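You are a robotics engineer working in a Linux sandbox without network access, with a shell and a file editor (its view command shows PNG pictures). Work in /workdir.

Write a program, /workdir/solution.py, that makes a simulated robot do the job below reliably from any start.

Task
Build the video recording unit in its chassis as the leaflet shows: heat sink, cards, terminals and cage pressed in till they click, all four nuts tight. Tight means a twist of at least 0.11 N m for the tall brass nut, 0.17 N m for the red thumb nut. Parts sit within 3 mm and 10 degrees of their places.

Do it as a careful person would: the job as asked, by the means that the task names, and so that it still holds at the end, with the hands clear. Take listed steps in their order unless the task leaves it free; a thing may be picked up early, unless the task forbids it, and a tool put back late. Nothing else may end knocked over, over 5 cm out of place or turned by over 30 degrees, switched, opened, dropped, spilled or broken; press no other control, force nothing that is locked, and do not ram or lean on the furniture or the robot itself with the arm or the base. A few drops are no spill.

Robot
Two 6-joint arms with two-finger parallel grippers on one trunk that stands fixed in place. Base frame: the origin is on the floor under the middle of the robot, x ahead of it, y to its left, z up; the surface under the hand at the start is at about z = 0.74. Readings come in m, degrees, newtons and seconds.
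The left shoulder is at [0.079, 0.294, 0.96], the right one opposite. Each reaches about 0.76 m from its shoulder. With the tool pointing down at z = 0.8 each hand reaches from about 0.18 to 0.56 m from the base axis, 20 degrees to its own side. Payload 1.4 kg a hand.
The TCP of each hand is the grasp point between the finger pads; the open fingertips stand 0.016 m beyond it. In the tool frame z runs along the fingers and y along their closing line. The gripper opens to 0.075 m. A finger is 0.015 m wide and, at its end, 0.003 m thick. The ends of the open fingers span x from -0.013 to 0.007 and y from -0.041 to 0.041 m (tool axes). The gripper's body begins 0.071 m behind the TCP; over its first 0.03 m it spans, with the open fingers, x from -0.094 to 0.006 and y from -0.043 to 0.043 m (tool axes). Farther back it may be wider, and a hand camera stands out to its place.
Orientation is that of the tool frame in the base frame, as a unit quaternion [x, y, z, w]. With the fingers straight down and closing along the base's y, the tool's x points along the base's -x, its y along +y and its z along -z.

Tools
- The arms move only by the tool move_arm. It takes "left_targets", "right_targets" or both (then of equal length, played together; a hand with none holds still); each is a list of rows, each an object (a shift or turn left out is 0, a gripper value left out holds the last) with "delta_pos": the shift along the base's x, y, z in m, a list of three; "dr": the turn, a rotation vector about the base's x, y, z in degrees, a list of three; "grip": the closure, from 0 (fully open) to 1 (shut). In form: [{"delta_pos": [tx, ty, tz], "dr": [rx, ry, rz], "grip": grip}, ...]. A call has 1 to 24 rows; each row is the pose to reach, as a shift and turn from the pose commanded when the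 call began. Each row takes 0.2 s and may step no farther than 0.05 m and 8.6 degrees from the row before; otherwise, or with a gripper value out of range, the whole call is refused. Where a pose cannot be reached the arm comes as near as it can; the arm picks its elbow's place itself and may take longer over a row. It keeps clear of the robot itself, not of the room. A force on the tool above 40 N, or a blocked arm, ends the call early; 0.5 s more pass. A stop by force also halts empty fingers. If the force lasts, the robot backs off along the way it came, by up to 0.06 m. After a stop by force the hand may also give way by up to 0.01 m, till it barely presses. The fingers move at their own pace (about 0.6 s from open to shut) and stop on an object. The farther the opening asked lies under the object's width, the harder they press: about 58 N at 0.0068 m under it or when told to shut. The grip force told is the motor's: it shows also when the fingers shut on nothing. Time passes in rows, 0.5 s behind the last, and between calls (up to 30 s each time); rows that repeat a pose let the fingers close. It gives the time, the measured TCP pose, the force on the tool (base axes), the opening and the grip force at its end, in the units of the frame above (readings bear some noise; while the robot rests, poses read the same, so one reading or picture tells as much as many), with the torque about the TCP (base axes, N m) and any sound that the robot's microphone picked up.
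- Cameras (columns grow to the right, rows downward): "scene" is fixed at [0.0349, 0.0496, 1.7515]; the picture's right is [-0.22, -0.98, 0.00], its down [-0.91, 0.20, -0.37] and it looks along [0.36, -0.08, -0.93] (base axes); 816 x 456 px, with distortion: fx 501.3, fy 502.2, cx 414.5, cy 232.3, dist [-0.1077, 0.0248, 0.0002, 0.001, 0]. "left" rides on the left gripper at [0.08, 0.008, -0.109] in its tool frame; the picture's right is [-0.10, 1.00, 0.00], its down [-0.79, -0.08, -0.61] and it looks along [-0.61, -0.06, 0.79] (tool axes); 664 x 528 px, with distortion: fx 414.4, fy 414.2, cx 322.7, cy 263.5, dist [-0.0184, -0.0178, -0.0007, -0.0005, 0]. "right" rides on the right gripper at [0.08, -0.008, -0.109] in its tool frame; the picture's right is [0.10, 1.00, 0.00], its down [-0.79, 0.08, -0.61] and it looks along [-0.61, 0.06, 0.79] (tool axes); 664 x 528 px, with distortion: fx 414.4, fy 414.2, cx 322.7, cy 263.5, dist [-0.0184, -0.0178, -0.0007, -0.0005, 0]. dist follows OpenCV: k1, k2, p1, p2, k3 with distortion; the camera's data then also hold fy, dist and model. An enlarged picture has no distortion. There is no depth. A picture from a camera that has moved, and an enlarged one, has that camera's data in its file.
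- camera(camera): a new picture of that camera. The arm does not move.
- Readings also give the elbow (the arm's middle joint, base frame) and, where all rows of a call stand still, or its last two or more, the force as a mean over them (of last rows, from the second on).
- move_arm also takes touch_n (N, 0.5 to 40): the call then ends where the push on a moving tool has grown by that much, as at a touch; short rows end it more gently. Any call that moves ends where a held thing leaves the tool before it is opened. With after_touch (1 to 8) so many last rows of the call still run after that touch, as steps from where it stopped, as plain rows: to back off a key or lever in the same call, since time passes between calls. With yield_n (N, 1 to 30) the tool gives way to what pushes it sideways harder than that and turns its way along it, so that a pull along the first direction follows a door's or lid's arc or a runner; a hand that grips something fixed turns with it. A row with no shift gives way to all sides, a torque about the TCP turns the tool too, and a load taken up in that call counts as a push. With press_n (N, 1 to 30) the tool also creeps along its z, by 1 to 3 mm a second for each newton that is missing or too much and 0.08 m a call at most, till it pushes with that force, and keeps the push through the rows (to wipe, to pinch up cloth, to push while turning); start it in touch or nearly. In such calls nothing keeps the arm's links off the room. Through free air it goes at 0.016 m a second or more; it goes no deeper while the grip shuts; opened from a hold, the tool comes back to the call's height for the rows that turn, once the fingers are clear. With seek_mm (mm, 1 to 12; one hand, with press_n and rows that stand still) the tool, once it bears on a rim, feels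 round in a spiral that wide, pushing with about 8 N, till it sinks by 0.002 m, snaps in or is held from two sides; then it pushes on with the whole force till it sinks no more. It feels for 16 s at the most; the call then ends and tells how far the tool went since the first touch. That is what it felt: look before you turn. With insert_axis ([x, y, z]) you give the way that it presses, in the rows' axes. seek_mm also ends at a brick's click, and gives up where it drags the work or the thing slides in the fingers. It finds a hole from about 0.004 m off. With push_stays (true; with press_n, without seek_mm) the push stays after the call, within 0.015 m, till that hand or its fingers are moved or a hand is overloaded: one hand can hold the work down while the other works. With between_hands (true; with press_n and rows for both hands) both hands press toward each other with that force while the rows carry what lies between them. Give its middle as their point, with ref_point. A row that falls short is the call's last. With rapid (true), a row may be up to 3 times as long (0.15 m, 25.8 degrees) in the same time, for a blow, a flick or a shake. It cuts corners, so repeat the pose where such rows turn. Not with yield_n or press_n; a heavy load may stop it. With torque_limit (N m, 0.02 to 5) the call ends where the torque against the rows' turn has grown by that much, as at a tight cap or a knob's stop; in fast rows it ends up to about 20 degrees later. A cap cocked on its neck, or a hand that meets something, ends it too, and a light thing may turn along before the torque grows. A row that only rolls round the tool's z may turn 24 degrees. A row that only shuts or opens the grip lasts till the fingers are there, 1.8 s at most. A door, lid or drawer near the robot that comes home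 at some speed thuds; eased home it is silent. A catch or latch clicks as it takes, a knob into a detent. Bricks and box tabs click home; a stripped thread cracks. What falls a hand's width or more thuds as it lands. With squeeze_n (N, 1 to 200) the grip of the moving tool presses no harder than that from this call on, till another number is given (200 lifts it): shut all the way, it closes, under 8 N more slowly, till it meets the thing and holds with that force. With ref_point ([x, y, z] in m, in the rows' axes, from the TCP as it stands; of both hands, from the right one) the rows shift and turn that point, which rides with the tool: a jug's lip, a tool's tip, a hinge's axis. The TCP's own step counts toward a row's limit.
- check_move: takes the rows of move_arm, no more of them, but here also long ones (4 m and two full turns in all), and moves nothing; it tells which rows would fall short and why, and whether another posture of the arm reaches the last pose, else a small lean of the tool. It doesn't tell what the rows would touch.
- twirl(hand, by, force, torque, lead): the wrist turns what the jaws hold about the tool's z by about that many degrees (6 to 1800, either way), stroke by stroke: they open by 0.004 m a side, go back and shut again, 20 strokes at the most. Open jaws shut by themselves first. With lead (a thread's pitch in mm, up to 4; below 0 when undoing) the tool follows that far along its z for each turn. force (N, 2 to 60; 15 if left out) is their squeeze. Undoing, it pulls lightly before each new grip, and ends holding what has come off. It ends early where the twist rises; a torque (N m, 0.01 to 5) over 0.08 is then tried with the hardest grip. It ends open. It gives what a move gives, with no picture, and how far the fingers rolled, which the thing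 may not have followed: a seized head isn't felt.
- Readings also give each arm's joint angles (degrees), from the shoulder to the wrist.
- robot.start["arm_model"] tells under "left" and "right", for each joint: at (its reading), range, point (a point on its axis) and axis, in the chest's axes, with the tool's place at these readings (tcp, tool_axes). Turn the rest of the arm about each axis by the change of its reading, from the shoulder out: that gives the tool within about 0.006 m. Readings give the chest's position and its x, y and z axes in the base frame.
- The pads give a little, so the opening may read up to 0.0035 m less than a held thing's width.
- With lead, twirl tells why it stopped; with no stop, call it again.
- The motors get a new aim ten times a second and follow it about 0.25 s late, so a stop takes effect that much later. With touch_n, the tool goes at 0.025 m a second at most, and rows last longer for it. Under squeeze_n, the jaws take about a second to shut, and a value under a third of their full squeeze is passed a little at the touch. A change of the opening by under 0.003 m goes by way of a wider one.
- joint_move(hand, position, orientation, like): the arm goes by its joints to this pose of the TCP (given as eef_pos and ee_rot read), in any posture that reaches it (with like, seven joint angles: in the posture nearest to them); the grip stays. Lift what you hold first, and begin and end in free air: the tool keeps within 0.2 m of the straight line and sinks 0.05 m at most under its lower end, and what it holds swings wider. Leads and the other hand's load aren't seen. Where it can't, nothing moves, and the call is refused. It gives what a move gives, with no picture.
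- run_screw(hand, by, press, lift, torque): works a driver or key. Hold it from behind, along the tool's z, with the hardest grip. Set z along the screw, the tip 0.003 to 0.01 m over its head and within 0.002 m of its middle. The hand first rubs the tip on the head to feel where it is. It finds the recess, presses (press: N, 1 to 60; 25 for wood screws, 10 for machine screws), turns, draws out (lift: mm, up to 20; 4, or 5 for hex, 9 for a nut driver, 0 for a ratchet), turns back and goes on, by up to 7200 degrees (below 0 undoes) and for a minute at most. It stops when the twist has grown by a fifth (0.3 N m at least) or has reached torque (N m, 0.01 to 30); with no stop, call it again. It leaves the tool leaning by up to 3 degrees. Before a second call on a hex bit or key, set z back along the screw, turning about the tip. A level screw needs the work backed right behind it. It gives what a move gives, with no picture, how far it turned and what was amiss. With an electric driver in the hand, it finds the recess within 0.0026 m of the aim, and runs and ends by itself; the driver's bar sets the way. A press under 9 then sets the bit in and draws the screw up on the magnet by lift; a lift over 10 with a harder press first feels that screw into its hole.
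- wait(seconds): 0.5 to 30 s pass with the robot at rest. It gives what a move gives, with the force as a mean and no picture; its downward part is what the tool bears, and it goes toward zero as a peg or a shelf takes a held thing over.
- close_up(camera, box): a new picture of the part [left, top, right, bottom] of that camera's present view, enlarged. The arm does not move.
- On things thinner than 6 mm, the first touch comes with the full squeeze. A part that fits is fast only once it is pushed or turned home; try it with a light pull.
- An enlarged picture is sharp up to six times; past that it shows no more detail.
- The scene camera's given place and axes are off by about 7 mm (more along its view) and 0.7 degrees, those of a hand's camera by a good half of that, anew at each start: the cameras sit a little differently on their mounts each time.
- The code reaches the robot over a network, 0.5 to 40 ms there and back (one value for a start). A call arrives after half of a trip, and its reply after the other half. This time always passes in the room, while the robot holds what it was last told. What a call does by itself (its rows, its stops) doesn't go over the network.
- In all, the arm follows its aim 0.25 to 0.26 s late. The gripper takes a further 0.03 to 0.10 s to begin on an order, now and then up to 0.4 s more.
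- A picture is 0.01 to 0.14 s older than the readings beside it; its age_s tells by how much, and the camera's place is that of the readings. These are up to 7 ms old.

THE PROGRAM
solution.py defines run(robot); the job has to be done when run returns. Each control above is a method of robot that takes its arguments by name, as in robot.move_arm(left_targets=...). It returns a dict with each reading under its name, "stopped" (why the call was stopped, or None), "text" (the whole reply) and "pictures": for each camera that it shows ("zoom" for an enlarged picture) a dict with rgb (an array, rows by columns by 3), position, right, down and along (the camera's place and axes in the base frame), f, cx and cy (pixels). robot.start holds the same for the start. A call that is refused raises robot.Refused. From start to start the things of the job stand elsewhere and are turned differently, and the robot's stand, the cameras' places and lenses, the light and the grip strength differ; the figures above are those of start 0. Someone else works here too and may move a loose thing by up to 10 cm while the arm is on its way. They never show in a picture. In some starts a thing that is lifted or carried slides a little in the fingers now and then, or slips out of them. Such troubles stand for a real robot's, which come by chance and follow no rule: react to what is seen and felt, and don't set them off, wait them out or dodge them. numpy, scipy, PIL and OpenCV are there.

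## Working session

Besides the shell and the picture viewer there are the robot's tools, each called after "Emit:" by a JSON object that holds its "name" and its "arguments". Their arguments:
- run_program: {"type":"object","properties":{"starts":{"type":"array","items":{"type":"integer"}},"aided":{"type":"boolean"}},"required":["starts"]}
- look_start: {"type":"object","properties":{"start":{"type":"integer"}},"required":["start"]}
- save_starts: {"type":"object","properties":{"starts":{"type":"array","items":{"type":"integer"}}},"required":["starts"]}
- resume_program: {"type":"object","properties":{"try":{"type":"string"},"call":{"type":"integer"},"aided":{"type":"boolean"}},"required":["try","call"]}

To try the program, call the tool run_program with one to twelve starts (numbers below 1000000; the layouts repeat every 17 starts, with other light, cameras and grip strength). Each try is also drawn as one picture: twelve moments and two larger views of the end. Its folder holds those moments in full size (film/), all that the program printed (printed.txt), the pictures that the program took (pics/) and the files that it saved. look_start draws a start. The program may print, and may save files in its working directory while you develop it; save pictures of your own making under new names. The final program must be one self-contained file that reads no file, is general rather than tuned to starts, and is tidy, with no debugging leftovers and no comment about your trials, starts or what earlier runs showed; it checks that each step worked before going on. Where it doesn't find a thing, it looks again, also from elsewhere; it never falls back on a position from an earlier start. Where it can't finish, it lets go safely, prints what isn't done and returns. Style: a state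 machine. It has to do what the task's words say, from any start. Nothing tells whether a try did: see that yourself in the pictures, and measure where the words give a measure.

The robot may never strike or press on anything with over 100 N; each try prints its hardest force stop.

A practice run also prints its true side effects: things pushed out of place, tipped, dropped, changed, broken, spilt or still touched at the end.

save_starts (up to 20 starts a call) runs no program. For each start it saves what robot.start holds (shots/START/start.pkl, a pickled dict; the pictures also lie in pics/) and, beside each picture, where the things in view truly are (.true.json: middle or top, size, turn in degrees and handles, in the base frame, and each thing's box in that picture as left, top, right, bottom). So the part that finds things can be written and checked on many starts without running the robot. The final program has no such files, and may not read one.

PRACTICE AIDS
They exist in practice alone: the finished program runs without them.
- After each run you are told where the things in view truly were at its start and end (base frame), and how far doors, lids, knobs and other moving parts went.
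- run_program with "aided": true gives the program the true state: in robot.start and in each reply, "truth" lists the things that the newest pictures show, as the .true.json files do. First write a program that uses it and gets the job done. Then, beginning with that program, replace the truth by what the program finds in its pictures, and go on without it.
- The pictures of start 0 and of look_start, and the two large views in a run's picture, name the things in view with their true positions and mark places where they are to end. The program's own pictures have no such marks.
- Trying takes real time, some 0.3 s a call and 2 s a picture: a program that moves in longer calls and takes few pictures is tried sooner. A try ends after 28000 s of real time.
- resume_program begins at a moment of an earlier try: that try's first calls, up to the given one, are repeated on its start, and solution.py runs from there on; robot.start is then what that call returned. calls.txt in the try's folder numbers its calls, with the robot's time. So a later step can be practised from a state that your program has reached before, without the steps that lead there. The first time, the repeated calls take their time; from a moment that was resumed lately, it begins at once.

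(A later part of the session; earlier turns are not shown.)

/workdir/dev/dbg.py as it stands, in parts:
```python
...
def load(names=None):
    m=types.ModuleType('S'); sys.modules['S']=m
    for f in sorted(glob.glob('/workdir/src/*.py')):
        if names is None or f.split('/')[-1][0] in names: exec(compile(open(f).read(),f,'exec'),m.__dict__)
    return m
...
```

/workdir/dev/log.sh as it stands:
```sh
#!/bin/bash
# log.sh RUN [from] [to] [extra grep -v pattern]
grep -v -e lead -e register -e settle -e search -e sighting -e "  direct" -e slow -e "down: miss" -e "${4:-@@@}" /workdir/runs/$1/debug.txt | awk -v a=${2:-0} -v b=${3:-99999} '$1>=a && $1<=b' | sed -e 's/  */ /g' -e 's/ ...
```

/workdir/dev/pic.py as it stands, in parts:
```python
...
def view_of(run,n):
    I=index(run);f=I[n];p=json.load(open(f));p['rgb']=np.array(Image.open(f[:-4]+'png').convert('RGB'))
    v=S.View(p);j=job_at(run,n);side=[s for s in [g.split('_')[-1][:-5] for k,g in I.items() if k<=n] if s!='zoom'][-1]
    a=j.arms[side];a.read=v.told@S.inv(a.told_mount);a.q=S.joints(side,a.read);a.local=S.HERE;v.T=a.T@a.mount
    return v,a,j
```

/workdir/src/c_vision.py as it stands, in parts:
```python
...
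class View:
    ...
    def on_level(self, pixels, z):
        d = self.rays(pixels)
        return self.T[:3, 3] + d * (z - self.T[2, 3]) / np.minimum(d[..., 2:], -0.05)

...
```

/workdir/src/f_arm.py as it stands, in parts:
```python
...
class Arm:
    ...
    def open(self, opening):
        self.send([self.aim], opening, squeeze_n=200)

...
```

View /workdir/tmp/a.png

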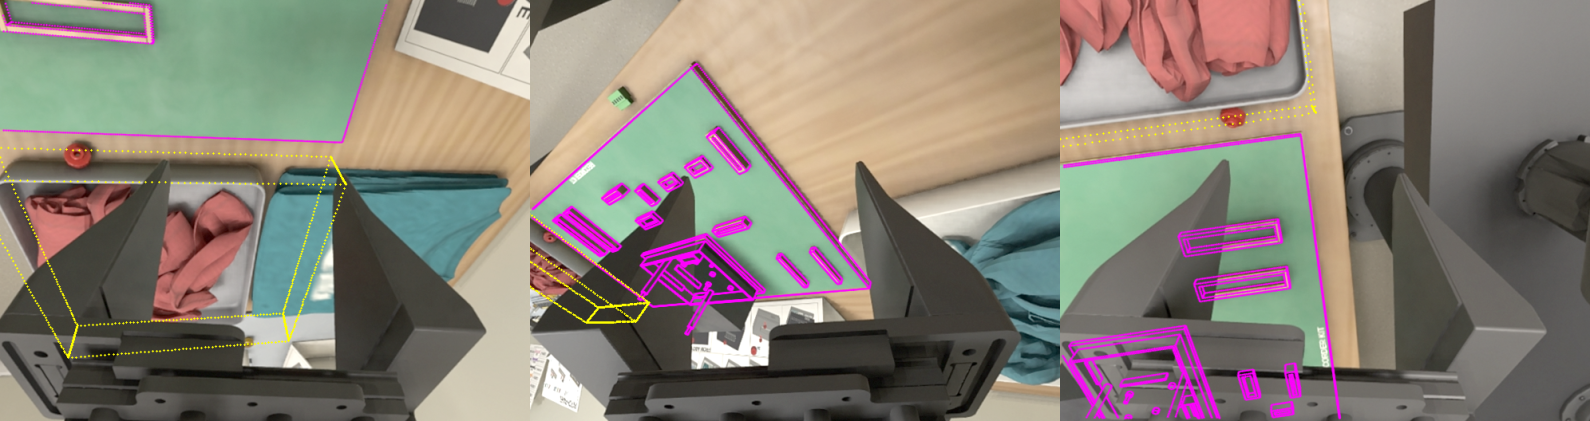

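```bash
cd /workdir && python - <<'EOF'
import json,glob
seen=set()
for n in (0,13,5):
  for f in glob.glob(f'/workdir/shots/{n}/pics/*.true.json'):
    d=json.load(open(f));d=d[[k for k in d if isinstance(d[k],list)][0]]
    for t in d:
        if ('basket' in t['name'] or 'shirt' in t['name'] or 'leaf' in t['name']) and (n,t['name'],tuple(t['centre'])) not in seen: seen.add((n,t['name'],tuple(t['centre'])));print(n,{k:v for k,v in t.items() if k!='box'})
EOF
cat src/e_world.py; cat dev/off.py dev/data.py | head -70
```

```text
# ------------------------------------------------------------------------------------------------- free space

GRID_LOW, GRID_SIZE = np.array([-620, -700]), np.array([960, 1400])
RINGS = (0, 1, 2, 3, 5, 8, 12, 18)
HERE = np.eye(4)


def stamp(heights, model, T):
    """Raises a height map (tenths of a mm, one cell for each mm) to the top of a model."""
    for solid in model.solids:
        corners = apply(T, solid.corners)[:, :2] - GRID_LOW
        low, high = (np.clip(np.round(v).astype(int), 0, GRID_SIZE) for v in (corners.min(0), corners.max(0) + 1))
        x, y = np.ogrid[low[0]:high[0], low[1]:high[1]]
        top, bottom = np.full((x.size, y.size), 1e3), -1e3
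        for a, b, c, d in solid.planes @ inv(T):
            level = -(a * (x + GRID_LOW[0]) + b * (y + GRID_LOW[1]) + d - 0.3 * np.hypot(a, b))
            if c >= -1e-6:
                top = np.minimum(top, level / max(c, 1e-6))
            else:
                bottom = np.maximum(bottom, level / c)
        window = heights[low[0]:high[0], low[1]:high[1]]
        window[:] = np.maximum(window, np.where(top > bottom, 10 * top, -1e4))


@functools.cache
def bare_heights():
    heights = np.full(GRID_SIZE, 10 * TABLE_Z, np.int16)
    heights[:int(TABLE_FRONT) - GRID_LOW[0] - 15] = -2000
    stamp(heights, KIT, HERE)
    stamp(heights, SURROUNDINGS, HERE)
    return heights


def ground(points):
    """The height of the mat or the table at these places."""
    x, y = np.asarray(points)[..., 0], np.asarray(points)[..., 1]
    return np.where((x > MAT[0][0]) & (x < MAT[0][1]) & (y > MAT[1][0]) & (y < MAT[1][1]), 0.0, TABLE_Z)


class Relief:
    """The highest thing within each of some distances from every place on the table."""

    def __init__(self, things, alone=False):
        heights = np.zeros(GRID_SIZE, np.int16) if alone else bare_heights().copy()
        for model, T in things:
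            stamp(heights, model, T)
        levels = [heights]
        for r in range(1, RINGS[-1] + 1):
            heights = cv2.dilate(heights, cv2.getStructuringElement((cv2.MORPH_CROSS, cv2.MORPH_RECT)[r % 2], (3, 3)))
            if r in RINGS:
                levels.append(heights)
        self.levels = cv2.merge(levels).reshape(-1, len(RINGS))

    @staticmethod
    def cells(points):
        x, y = (np.clip(points[..., k] + (0.5 - GRID_LOW[k]), 0, GRID_SIZE[k] - 1).astype(np.int32) for k in (0, 1))
        return x * GRID_SIZE[1] + y

    def height(self, points, ring=0):
        return self.levels[self.cells(points), ring] / 10

    def clearance(self, points):
        """How far points are from the nearest thing, up to the widest ring; negative under a surface."""
        over = points[..., 2:].astype(np.float32) - np.float32(0.1) * self.levels.take(self.cells(points), 0)
        nearest = np.minimum(over[..., 0], RINGS[-1])
        for k in range(1, len(RINGS)):
            nearest = np.minimum(nearest, np.maximum(over[..., k], RINGS[k - 1] + 0.5))
        return nearest

    def room(self, poses, shell):
        """The least clearance, beyond their allowances, of a shell's points at each of a stack of poses."""
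        result = [np.zeros(0)]
        count = max(60000 // len(shell), 1)
        for k in range(0, len(poses), count):
            T = np.asarray(poses[k:k + count], np.float32)
            points = shell[:, :3] @ T[:, :3, :3].transpose(0, 2, 1) + T[:, None, :3, 3]
            result.append((self.clearance(points) - shell[:, 3]).min(1))
        return np.concatenate(result)

    def shows(self, eye, points):
        """Whether points are in plain sight from the eye."""
        way = eye - points
        probes = points + np.arange(12, 160, 7)[:, None, None] * way
        return (self.height(probes, 2) < probes[..., 2]).all(0)


def surface(solids, spacing):
    """Points spread over the faces of solids."""
    points = []
    for solid in solids:
        for a, b, c in solid.corners[ConvexHull(solid.corners).simplices]:
            n = int(2 * max(np.linalg.norm(b - a), np.linalg.norm(c - a)) / spacing) + 1
            u, v = np.array([(i, j) for i in range(n + 1) for j in range(n + 1 - i)]).T[..., None] / n
            points.append(a + u * (b - a) + v * (c - a))
    ridges = along([ridge for solid in solids for ridge in solid.ridges()], spacing)[0]
    points = np.vstack([ridges, *points])
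    first = np.unique(np.floor(points / spacing), axis=0, return_index=True)[1]
    return np.vstack([solid.corners for solid in solids] + [points[first]])


def shell_of(points, allowance):
    return np.c_[points, np.broadcast_to(allowance, len(points))].astype(np.float32)


@functools.cache
def hand_parts(side, rough):
    """Points on one finger and on the rest of the hand, each with the clearance that it needs at the least."""
    finger, body = finger_solids(0)[len(FINGER) - 1:], body_solids(side)
    if rough:
        points = [np.unique(np.vstack([s.corners for s in solids]), axis=0) for solids in (finger[:4], body[:1] + body[3:])]
        points[0] = np.vstack([points[0], along([r for s in finger[:4] for r in s.ridges() if np.ptp(r[:, 2]) > 1], 9)[0]])
    else:
        points = [np.vstack([surface(finger[:2], 3), surface(finger[2:], 7)]), surface(body, 9)]
    return [shell_of(p, np.interp(-p[:, 2], (-16, 0, 15, 60, 200), (0, 0.3, 1.5, 3.5, 6))) for p in points]


def hand_shell(side, width, rough=False):
    finger, body = hand_parts(side, rough)
    finger = finger + np.float32([0, width / 2, 0, 0])
    return np.vstack([finger, finger * np.float32([1, -1, 1, 1]), body])
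import sys,time,json,os; sys.path.insert(0,'/workdir/dev')
import runner
from runner import *
globals().update({k:v for k,v in S.__dict__.items() if not k.startswith('_') and k!='run'})
S.debug=lambda *a:print(*a);S.snap=S.trace=lambda *a:None
from data import KIND,verdict
def truth(n):
    seen={}
    for c in ['scene','left','right']:
        for t in json.load(open(f'/workdir/shots/{n%17}/pics/000_{c}.true.json'))['things']: seen[(t['name'],tuple(t['centre']))]=t
    T=list(seen.values());K=np.array(next(t for t in T if t['name']=='dust filter')['centre'])*1000+(195,-17.85,0);K[2]=750
    return T,K
from dbg import *
import os
def views(S,run):
    L=pickle.load(open(f'{run}/log.pkl','rb'));out=[]
    for l in L:
        if 'pic' not in l: continue
        v=S.View(dict(rgb=np.array(Image.open(f"{run}/{l['pic']}")),f=l['f'],cx=l['centre'][0],cy=l['centre'][1],position=[0,0,0],right=[1,0,0],down=[0,1,0],along=[0,0,1]),l['T'])
        out.append((l,v))
    return out
KIND={'main board':'board','coin cell':'coin cell','cooling fan':'fan','dust filter':'filter','video disk':'disk','recorder lid':'lid','tall brass nut':'brass nut','heat sink':'heat sink','memory card':'memory card','power card':'power card','alarm terminal':'terminal','disk cage':'cage','red thumb nut':'red nut'}
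RUNS=[r for r in sorted(glob.glob('/workdir/runs/01[01]_start*')) if os.path.exists(r+'/log.pkl')]
def verdict(S,kind,T,t,K):
    m=S.MODELS[kind];c=np.array(t['centre'])*1000-K
    d=S.apply(T,m.middle)-c;tilt=S.angle(T[:3,2],S.Z)
    dt=abs(tilt-t['tilt'])
    if kind=='fan': dt=min(abs(S.angle(T[:3,:3]@a,S.Z)-t['tilt']) for a in (S.Y,-S.Y,S.Z,-S.Z))
    if kind=='coin cell': dt=0
    dy=0
    if kind not in S.ROUND and t['tilt']<30 and tilt<30:
        dy=np.degrees(np.arctan2(T[1,0],T[0,0]))-90-t['yaw'];p=180 if kind in S.SYMMETRIES else 360
        dy=abs((dy+p/2)%p-p/2)
    return np.linalg.norm(d),dt,dy
def vw(S,r,l): return S.View(dict(rgb=np.array(Image.open(f"{r}/{l['pic']}")),f=l['f'],cx=l['centre'][0],cy=l['centre'][1],position=[0,0,0],right=[1,0,0],down=[0,1,0],along=[0,0,1]),l['T'])
```

```bash
cd /workdir && grep -h -o '"name": "[a-z ]*basket"[^}]*' shots/*/pics/*.true.json | head -3; python - <<'EOF'
import json,glob
for f in glob.glob('/workdir/shots/*/pics/*.true.json'):
    for t in json.load(open(f))['things']:
        if 'basket' in t['name'] or 'shirt' in t['name']: print(f,t);break
EOF
cat > tmp/q7.py <<'EOF'
import sys;sys.path.insert(0,'/workdir/dev')
from pic import *
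k=664/530
v,a,j=view_of('026_start6',804);w,_,_=view_of('026_start6',833)
for name,vv,px in (('rim outer a',v,(150,175)),('rim outer b',v,(30,170)),('foot',v,(150,161)),('rim outer',w,(100,114)),('rim outer',w,(220,100)),('left side',w,(246,40)),('far side',v,(266,240))):
    print(name,[vv.on_level(np.array(px)*k,z).round()[:2].tolist() for z in(-10,10,30,40)])
EOF
python tmp/q7.py
```

```text
rim outer a [[-122.0, -383.0], [-119.0, -368.0], [-115.0, -354.0], [-114.0, -347.0]]
rim outer b [[-246.0, -378.0], [-235.0, -364.0], [-224.0, -350.0], [-218.0, -343.0]]
foot [[-120.0, -363.0], [-117.0, -350.0], [-114.0, -337.0], [-112.0, -330.0]]
rim outer [[-117.0, -364.0], [-125.0, -365.0], [-133.0, -367.0], [-136.0, -368.0]]
rim outer [[-239.0, -362.0], [-239.0, -364.0], [-240.0, -365.0], [-240.0, -366.0]]
left side [[-272.0, -413.0], [-271.0, -412.0], [-270.0, -411.0], [-269.0, -410.0]]
far side [[30.0, -495.0], [24.0, -474.0], [18.0, -453.0], [15.0, -442.0]]
```

```bash
cd /workdir && show(){ n=$(grep "== $2" runs/026_start$1/debug.txt | sed -n "${4:-1}p" | awk '{print $1}'); echo "#### $1 $2"; W=130 dev/log.sh 026_start$1 $n $((n+$3)) "settle|UNSTEADY|MOVED|seated|register|at grip|seen 0" | tail -n +4 | head -${5:-22}; }; show 11 filter 75 1 42; show 14 "power card" 110 1 50
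```

```text
#### 11 filter
 501 711.7 plan 0.5 left w3 lean 0>0 onto seat [-195. 18. 28.] > [-58. 40. 6.]
 506 720.7 true [-195.0, 17.8, 28.0] yaw -90.0 tilt 0 [0.0, 56.0]
 506 720.7 seen 0.87 c0.85 s0.93 moved 2.3 2.0
 510 726.8 at grip: miss [0.4 -1. 0.3] 0.3 force [2.6 -2.6 -1.7]
 511 727.7 closed: width 2.0 of 3.0 squeeze 51.4 miss [0.1 -0.9 0.3]
 516 732.4 true [-60.0, 40.8, 84.0] yaw -90.0 tilt 2 [55.0, 112.0]
 516 732.4 held 0.77/0.79 e30/49 from anchor [-0.3 -0. 0.3 0.3 -1.7 0.] 
 520 736.8 true [-58.0, 41.8, 54.0] yaw -90.0 tilt 0 [26.0, 82.0]
 520 736.8 held 0.78/0.78 e35/35 from anchor [0.1 0.1 0.2 -0.2 0.8 -0.2] 
 522 740.6 lowered to 7.7: [1.4 -0.2 13.6 -0.2 -0.3 0.1] 
 523 741.4 push 2: off [0.8 -0.8 5.6] turn [-0.2 -0.3 0.1] F [0.5 0. 4.1] w 2.0 
 525 741.4 true [-58.0, 37.8, 47.0] yaw -90.0 tilt 3 [18.0, 76.0]
 525 741.4 held 0.73/0.73 e28/28 from anchor [0.2 -0.1 0.3 -0.1 2.4 0.4] 
 525 741.4 seen at [0.1 0.5 13.2 1.5 -0.2 -0.7]
 526 746.4 wiggle: off [-0.8 -0.8 -0.4] turn [-0.1 -0. -0.2] 
 527 747.2 push 2: off [-0.2 -0.3 4.5] turn [-0.1 0. -0.1] F [-1. 0.2 6.] w 2.0 
 529 747.2 true [-58.0, 36.8, 47.0] yaw -89.0 tilt 4 [17.0, 76.0]
 529 747.2 held 0.76/0.76 e32/32 from anchor [0. 0.1 0.5 0.1 2.9 -0.1] 
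 529 747.2 seen at [-0.4 -0. 12.2 0.4 0.2 0.3]
 529 747.2 TROUBLE in lower: the filter does not go in
 534 751.6 true [-61.0, 38.8, 81.0] yaw -90.0 tilt 5 [52.0, 111.0]
 534 751.6 held 0.78/0.78 e29/29 from anchor [0. -0.2 -0.1 -0.2 -0.7 1.] 
 538 755.2 true [-58.0, 39.8, 52.0] yaw -89.0 tilt 1 [24.0, 81.0]
 538 755.2 held 0.80/0.82 e31/32 from anchor [0. 0. 0.3 0.1 1.2 0.2] 
 540 758.7 lowered to 7.7: [0.6 -1.4 12.9 -0. -0.2 0.1] 
 541 759.5 push 2: off [0.3 -0.7 5.2] turn [-0.1 -0.1 0.] F [-1.5 1.5 3.4] w 2.0 
 543 759.5 true [-58.0, 35.8, 47.0] yaw -90.0 tilt 3 [18.0, 76.0]
 543 759.5 held 0.74/0.74 e32/32 from anchor [0.3 0.1 0.5 0.2 4.2 0.1] 
 543 759.5 seen at [-0.3 0.7 13. 2.9 -0. 0.]
 545 765.4 wiggle: off [-0.7 1. -1.1] turn [0. 0.2 0.1] 
 546 766.1 push 2: off [-0.8 0.6 3.8] turn [0. 0.2 0.1] F [-4. 3.2 4.3] w 2.0 
 548 766.1 true [-58.0, 36.8, 46.0] yaw -89.0 tilt 6 [16.0, 76.0]
 548 766.1 held 0.76/0.76 e33/33 from anchor [0.2 0.1 0.4 0.2 3.6 -0.1] 
 548 766.1 seen at [-0.4 -0.6 11.7 -0.6 0.2 0.5]
 548 766.1 TROUBLE in lower: the filter does not go in
 553 770.4 true [-61.0, 38.8, 81.0] yaw -89.0 tilt 6 [51.0, 111.0]
 553 770.4 held 0.79/0.79 e31/31 from anchor [-0.4 -0. 0.3 0.2 -1.6 -0.1] 
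 557 773.7 true [-58.0, 39.8, 53.0] yaw -90.0 tilt 0 [25.0, 81.0]
 557 773.7 held 0.77/0.77 e32/29 from anchor [-0. 0. 0.4 -0.1 1. 0.1] 
 560 775.2 true [-59.0, 36.8, 54.0] yaw -90.0 tilt 3 [26.0, 83.0]
 560 775.2 held 0.81/0.81 e30/30 from anchor [-0.3 -0.2 0.2 0.3 -1.8 0.9] 
 562 779.1 lowered to 7.7: [0.6 1.7 14.3 -0.1 -0.1 0.2] 
#### 14 power card
 350 468.1 seen 0.76 c0.72 s1.00 moved 0.3 0.2
 353 475.5 at grip: miss [0.3 -0.1 1.] 0.3 force [-0.9 -0.8 0.6]
 354 476.4 closed: width 40.9 of 42.0 squeeze 55.4 miss [0.3 -0. 1.4]
 361 486.6 true [-211.0, 369.8, 8.0] yaw 34.0 tilt 89 [2.0, 14.0]
 361 486.6 held 0.79/0.80 e89/90 from anchor [-0.4 0.2 -0.1 0.9 -0.1 -0.2] 
 362 489.0 lowered to 0.0: [1.5 -0. -0.9 0.4 0.1 -0.] 
 366 493.1 plan 6.4 left w42 lean 33>57 onto seat [-208. 373. -5.] > [20. 77. 12.]
 369 494.9 true [-212.0, 367.8, -5.0] yaw 90.0 tilt 90 [-10.0, 0.0]
 369 494.9 seen 0.89 c0.73 s1.00 moved 2.1 0.3
 371 497.9 at grip: miss [0.4 0.4 0.4] 0.1 force [-0.2 -0.2 1.]
 372 498.8 closed: width 41.2 of 42.0 squeeze 54.6 miss [-0.1 -0.1 0.8]
 378 508.4 true [23.0, 76.8, 47.0] yaw -89.0 tilt 1 [31.0, 63.0]
 378 508.4 held 0.81/0.81 e95/95 from anchor [0.2 -0.1 0.9 -0.3 1.8 -0.] 
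 383 512.9 true [20.0, 74.8, 42.0] yaw -90.0 tilt 1 [26.0, 58.0]
 383 512.9 held 0.80/0.80 e95/95 from anchor [0.2 -0. 0.9 -0.3 1.5 -0.2] 
 385 516.9 lowered to 1.0: [0.4 -0.4 6. -0.4 -0.2 -0.2] 
 387 518.6 push 2: off [0.2 0.2 4.8] turn [-0.3 -0. -0.] F [1.2 1.3 3.8] w 41.2 
 389 518.6 true [21.0, 74.8, 35.0] yaw -90.0 tilt 2 [19.0, 51.0]
 389 518.6 held 0.80/0.80 e75/75 from anchor [0.3 -0. 0.9 -0.2 1.6 0.] 
 389 518.6 seen at [0.9 0.7 7.5 -0.4 -0.2 -0.3]
 391 524.7 wiggle: off [-6.9 0.2 -6.8] turn [0.3 1.4 -0.2] 
 395 528.7 push 2: off [-1.1 -1.9 0.1] turn [-0.4 -0.2 -0.2] F [0.4 0. 2.3] w 41.2 
 397 528.7 true [19.0, 70.8, 28.0] yaw -90.0 tilt 2 [11.0, 44.0]
 397 528.7 held 0.78/0.78 e54/54 from anchor [0.7 -0. 1. -0.4 0.5 -0.1] 
 397 528.7 seen at [-1.7 -2.5 -0. -1.6 -0.2 -0.1]
 399 531.7 push 6: off [-2.1 -0.2 -2.] turn [0.1 0.2 -0.2] F [3.2 -0.3 5.5] w 41.2 
 401 533.4 push 9: off [-2.7 0.2 -3.6] turn [0.2 0.3 -0.1] F [2.4 -0.6 8.3] w 41.2 
 403 535.2 push 12: off [-4.4 0.9 -5.] turn [0.3 0.7 -0.2] F [-0.5 0. 11.1] w 41.2 
 405 537.1 push 15: off [-6.8 -2.3 -5.9] turn [0.2 0.9 -0.4] F [-0.8 0.8 14.] w 41.2 
 407 538.8 push 18: off [-7.9 -4.5 -6.6] turn [0.1 1. -0.7] F [0.4 3.3 15.] w 41.2 
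 409 540.7 push 21: off [-9.5 -8.9 -6.7] turn [-0.6 0.9 -1.2] F [1.2 5.3 15.1] w 41.2 
 411 542.4 push 24: off [-14.4 -20.4 -5.6] turn [-1.7 0.9 -2.7] F [2.2 6.8 15.4] w 41.2 
 413 544.1 push 27: off [-15.3 -22.7 -4.7] turn [-2.1 0.9 -2.9] F [1.9 11.3 15.9] w 41.2 
 415 545.9 push 30: off [-16.2 -24.2 -5.3] turn [-2.2 1. -2.9] F [3. 12.6 18.4] w 41.2 
 415 545.9 TROUBLE in press: the power card does not click
 423 552.9 true [17.0, 61.8, 55.0] yaw -91.0 tilt 1 [39.0, 72.0]
 423 552.9 held 0.81/0.81 e95/95 from anchor [0.1 -0. 0.7 -0.3 2.6 0.1] 
 429 558.9 true [17.0, 72.8, 45.0] yaw -90.0 tilt 2 [29.0, 61.0]
 429 558.9 held 0.81/0.81 e96/96 from anchor [0.1 -0. 0.8 -0.3 2.4 0.1] 
 431 563.2 lowered to 1.0: [0.1 -5.1 5.5 -0.3 -0.2 -0.3] 
 433 564.9 push 2: off [-2.9 -0.8 -1.4] turn [0.5 0.8 -0.] F [-3.1 0.2 1.6] w 41.2 
 435 564.9 true [17.0, 72.8, 28.0] yaw -90.0 tilt 2 [11.0, 44.0]
 435 564.9 held 0.75/0.75 e51/51 from anchor [0.6 -0. 1. -0.3 0.6 -0.] 
 435 564.9 seen at [-3.2 -1.1 0.3 -1.8 0.7 0.]
 437 568.9 push 6: off [-3.4 -1.2 -1.5] turn [0.4 0.7 -0.1] F [0.8 -1.1 4.8] w 41.2 
 439 570.7 push 9: off [-3.7 -0.3 -3.1] turn [0.8 0.7 -0.1] F [2.5 -1.2 7.9] w 41.2 
 441 572.4 push 12: off [-5. -0.1 -4.7] turn [0.8 0.7 -0.1] F [1.2 -1.7 10.1] w 41.2 
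 443 574.1 push 15: off [-6.9 -2.3 -5.7] turn [0.8 1. -0.4] F [1.8 0.9 13.4] w 41.2 
 445 575.9 push 18: off [-8. -4.6 -6.2] turn [0.4 0.9 -0.6] F [3.4 1.7 14.5] w 41.2 
 447 577.6 push 21: off [-10.8 -9.9 -6.4] turn [-0.1 0.8 -1.3] F [1.4 5. 15.4] w 41.2 
```

```bash
cd /workdir && ls && wc -l src/*.py
```

```text
build.py
dev
pics
runs
shots
solution.py
src
start0
tmp
   265 src/a_geometry.py
   162 src/b_models.py
   269 src/c_vision.py
    83 src/d_kinematics.py
   122 src/e_world.py
   284 src/f_arm.py
    84 src/g_motion.py
    77 src/h_sight.py
   214 src/i_search.py
   279 src/j_bench.py
   331 src/k_plan.py
   163 src/l_hands.py
    74 src/m_nuts.py
   449 src/p_job.py
  2856 total
```

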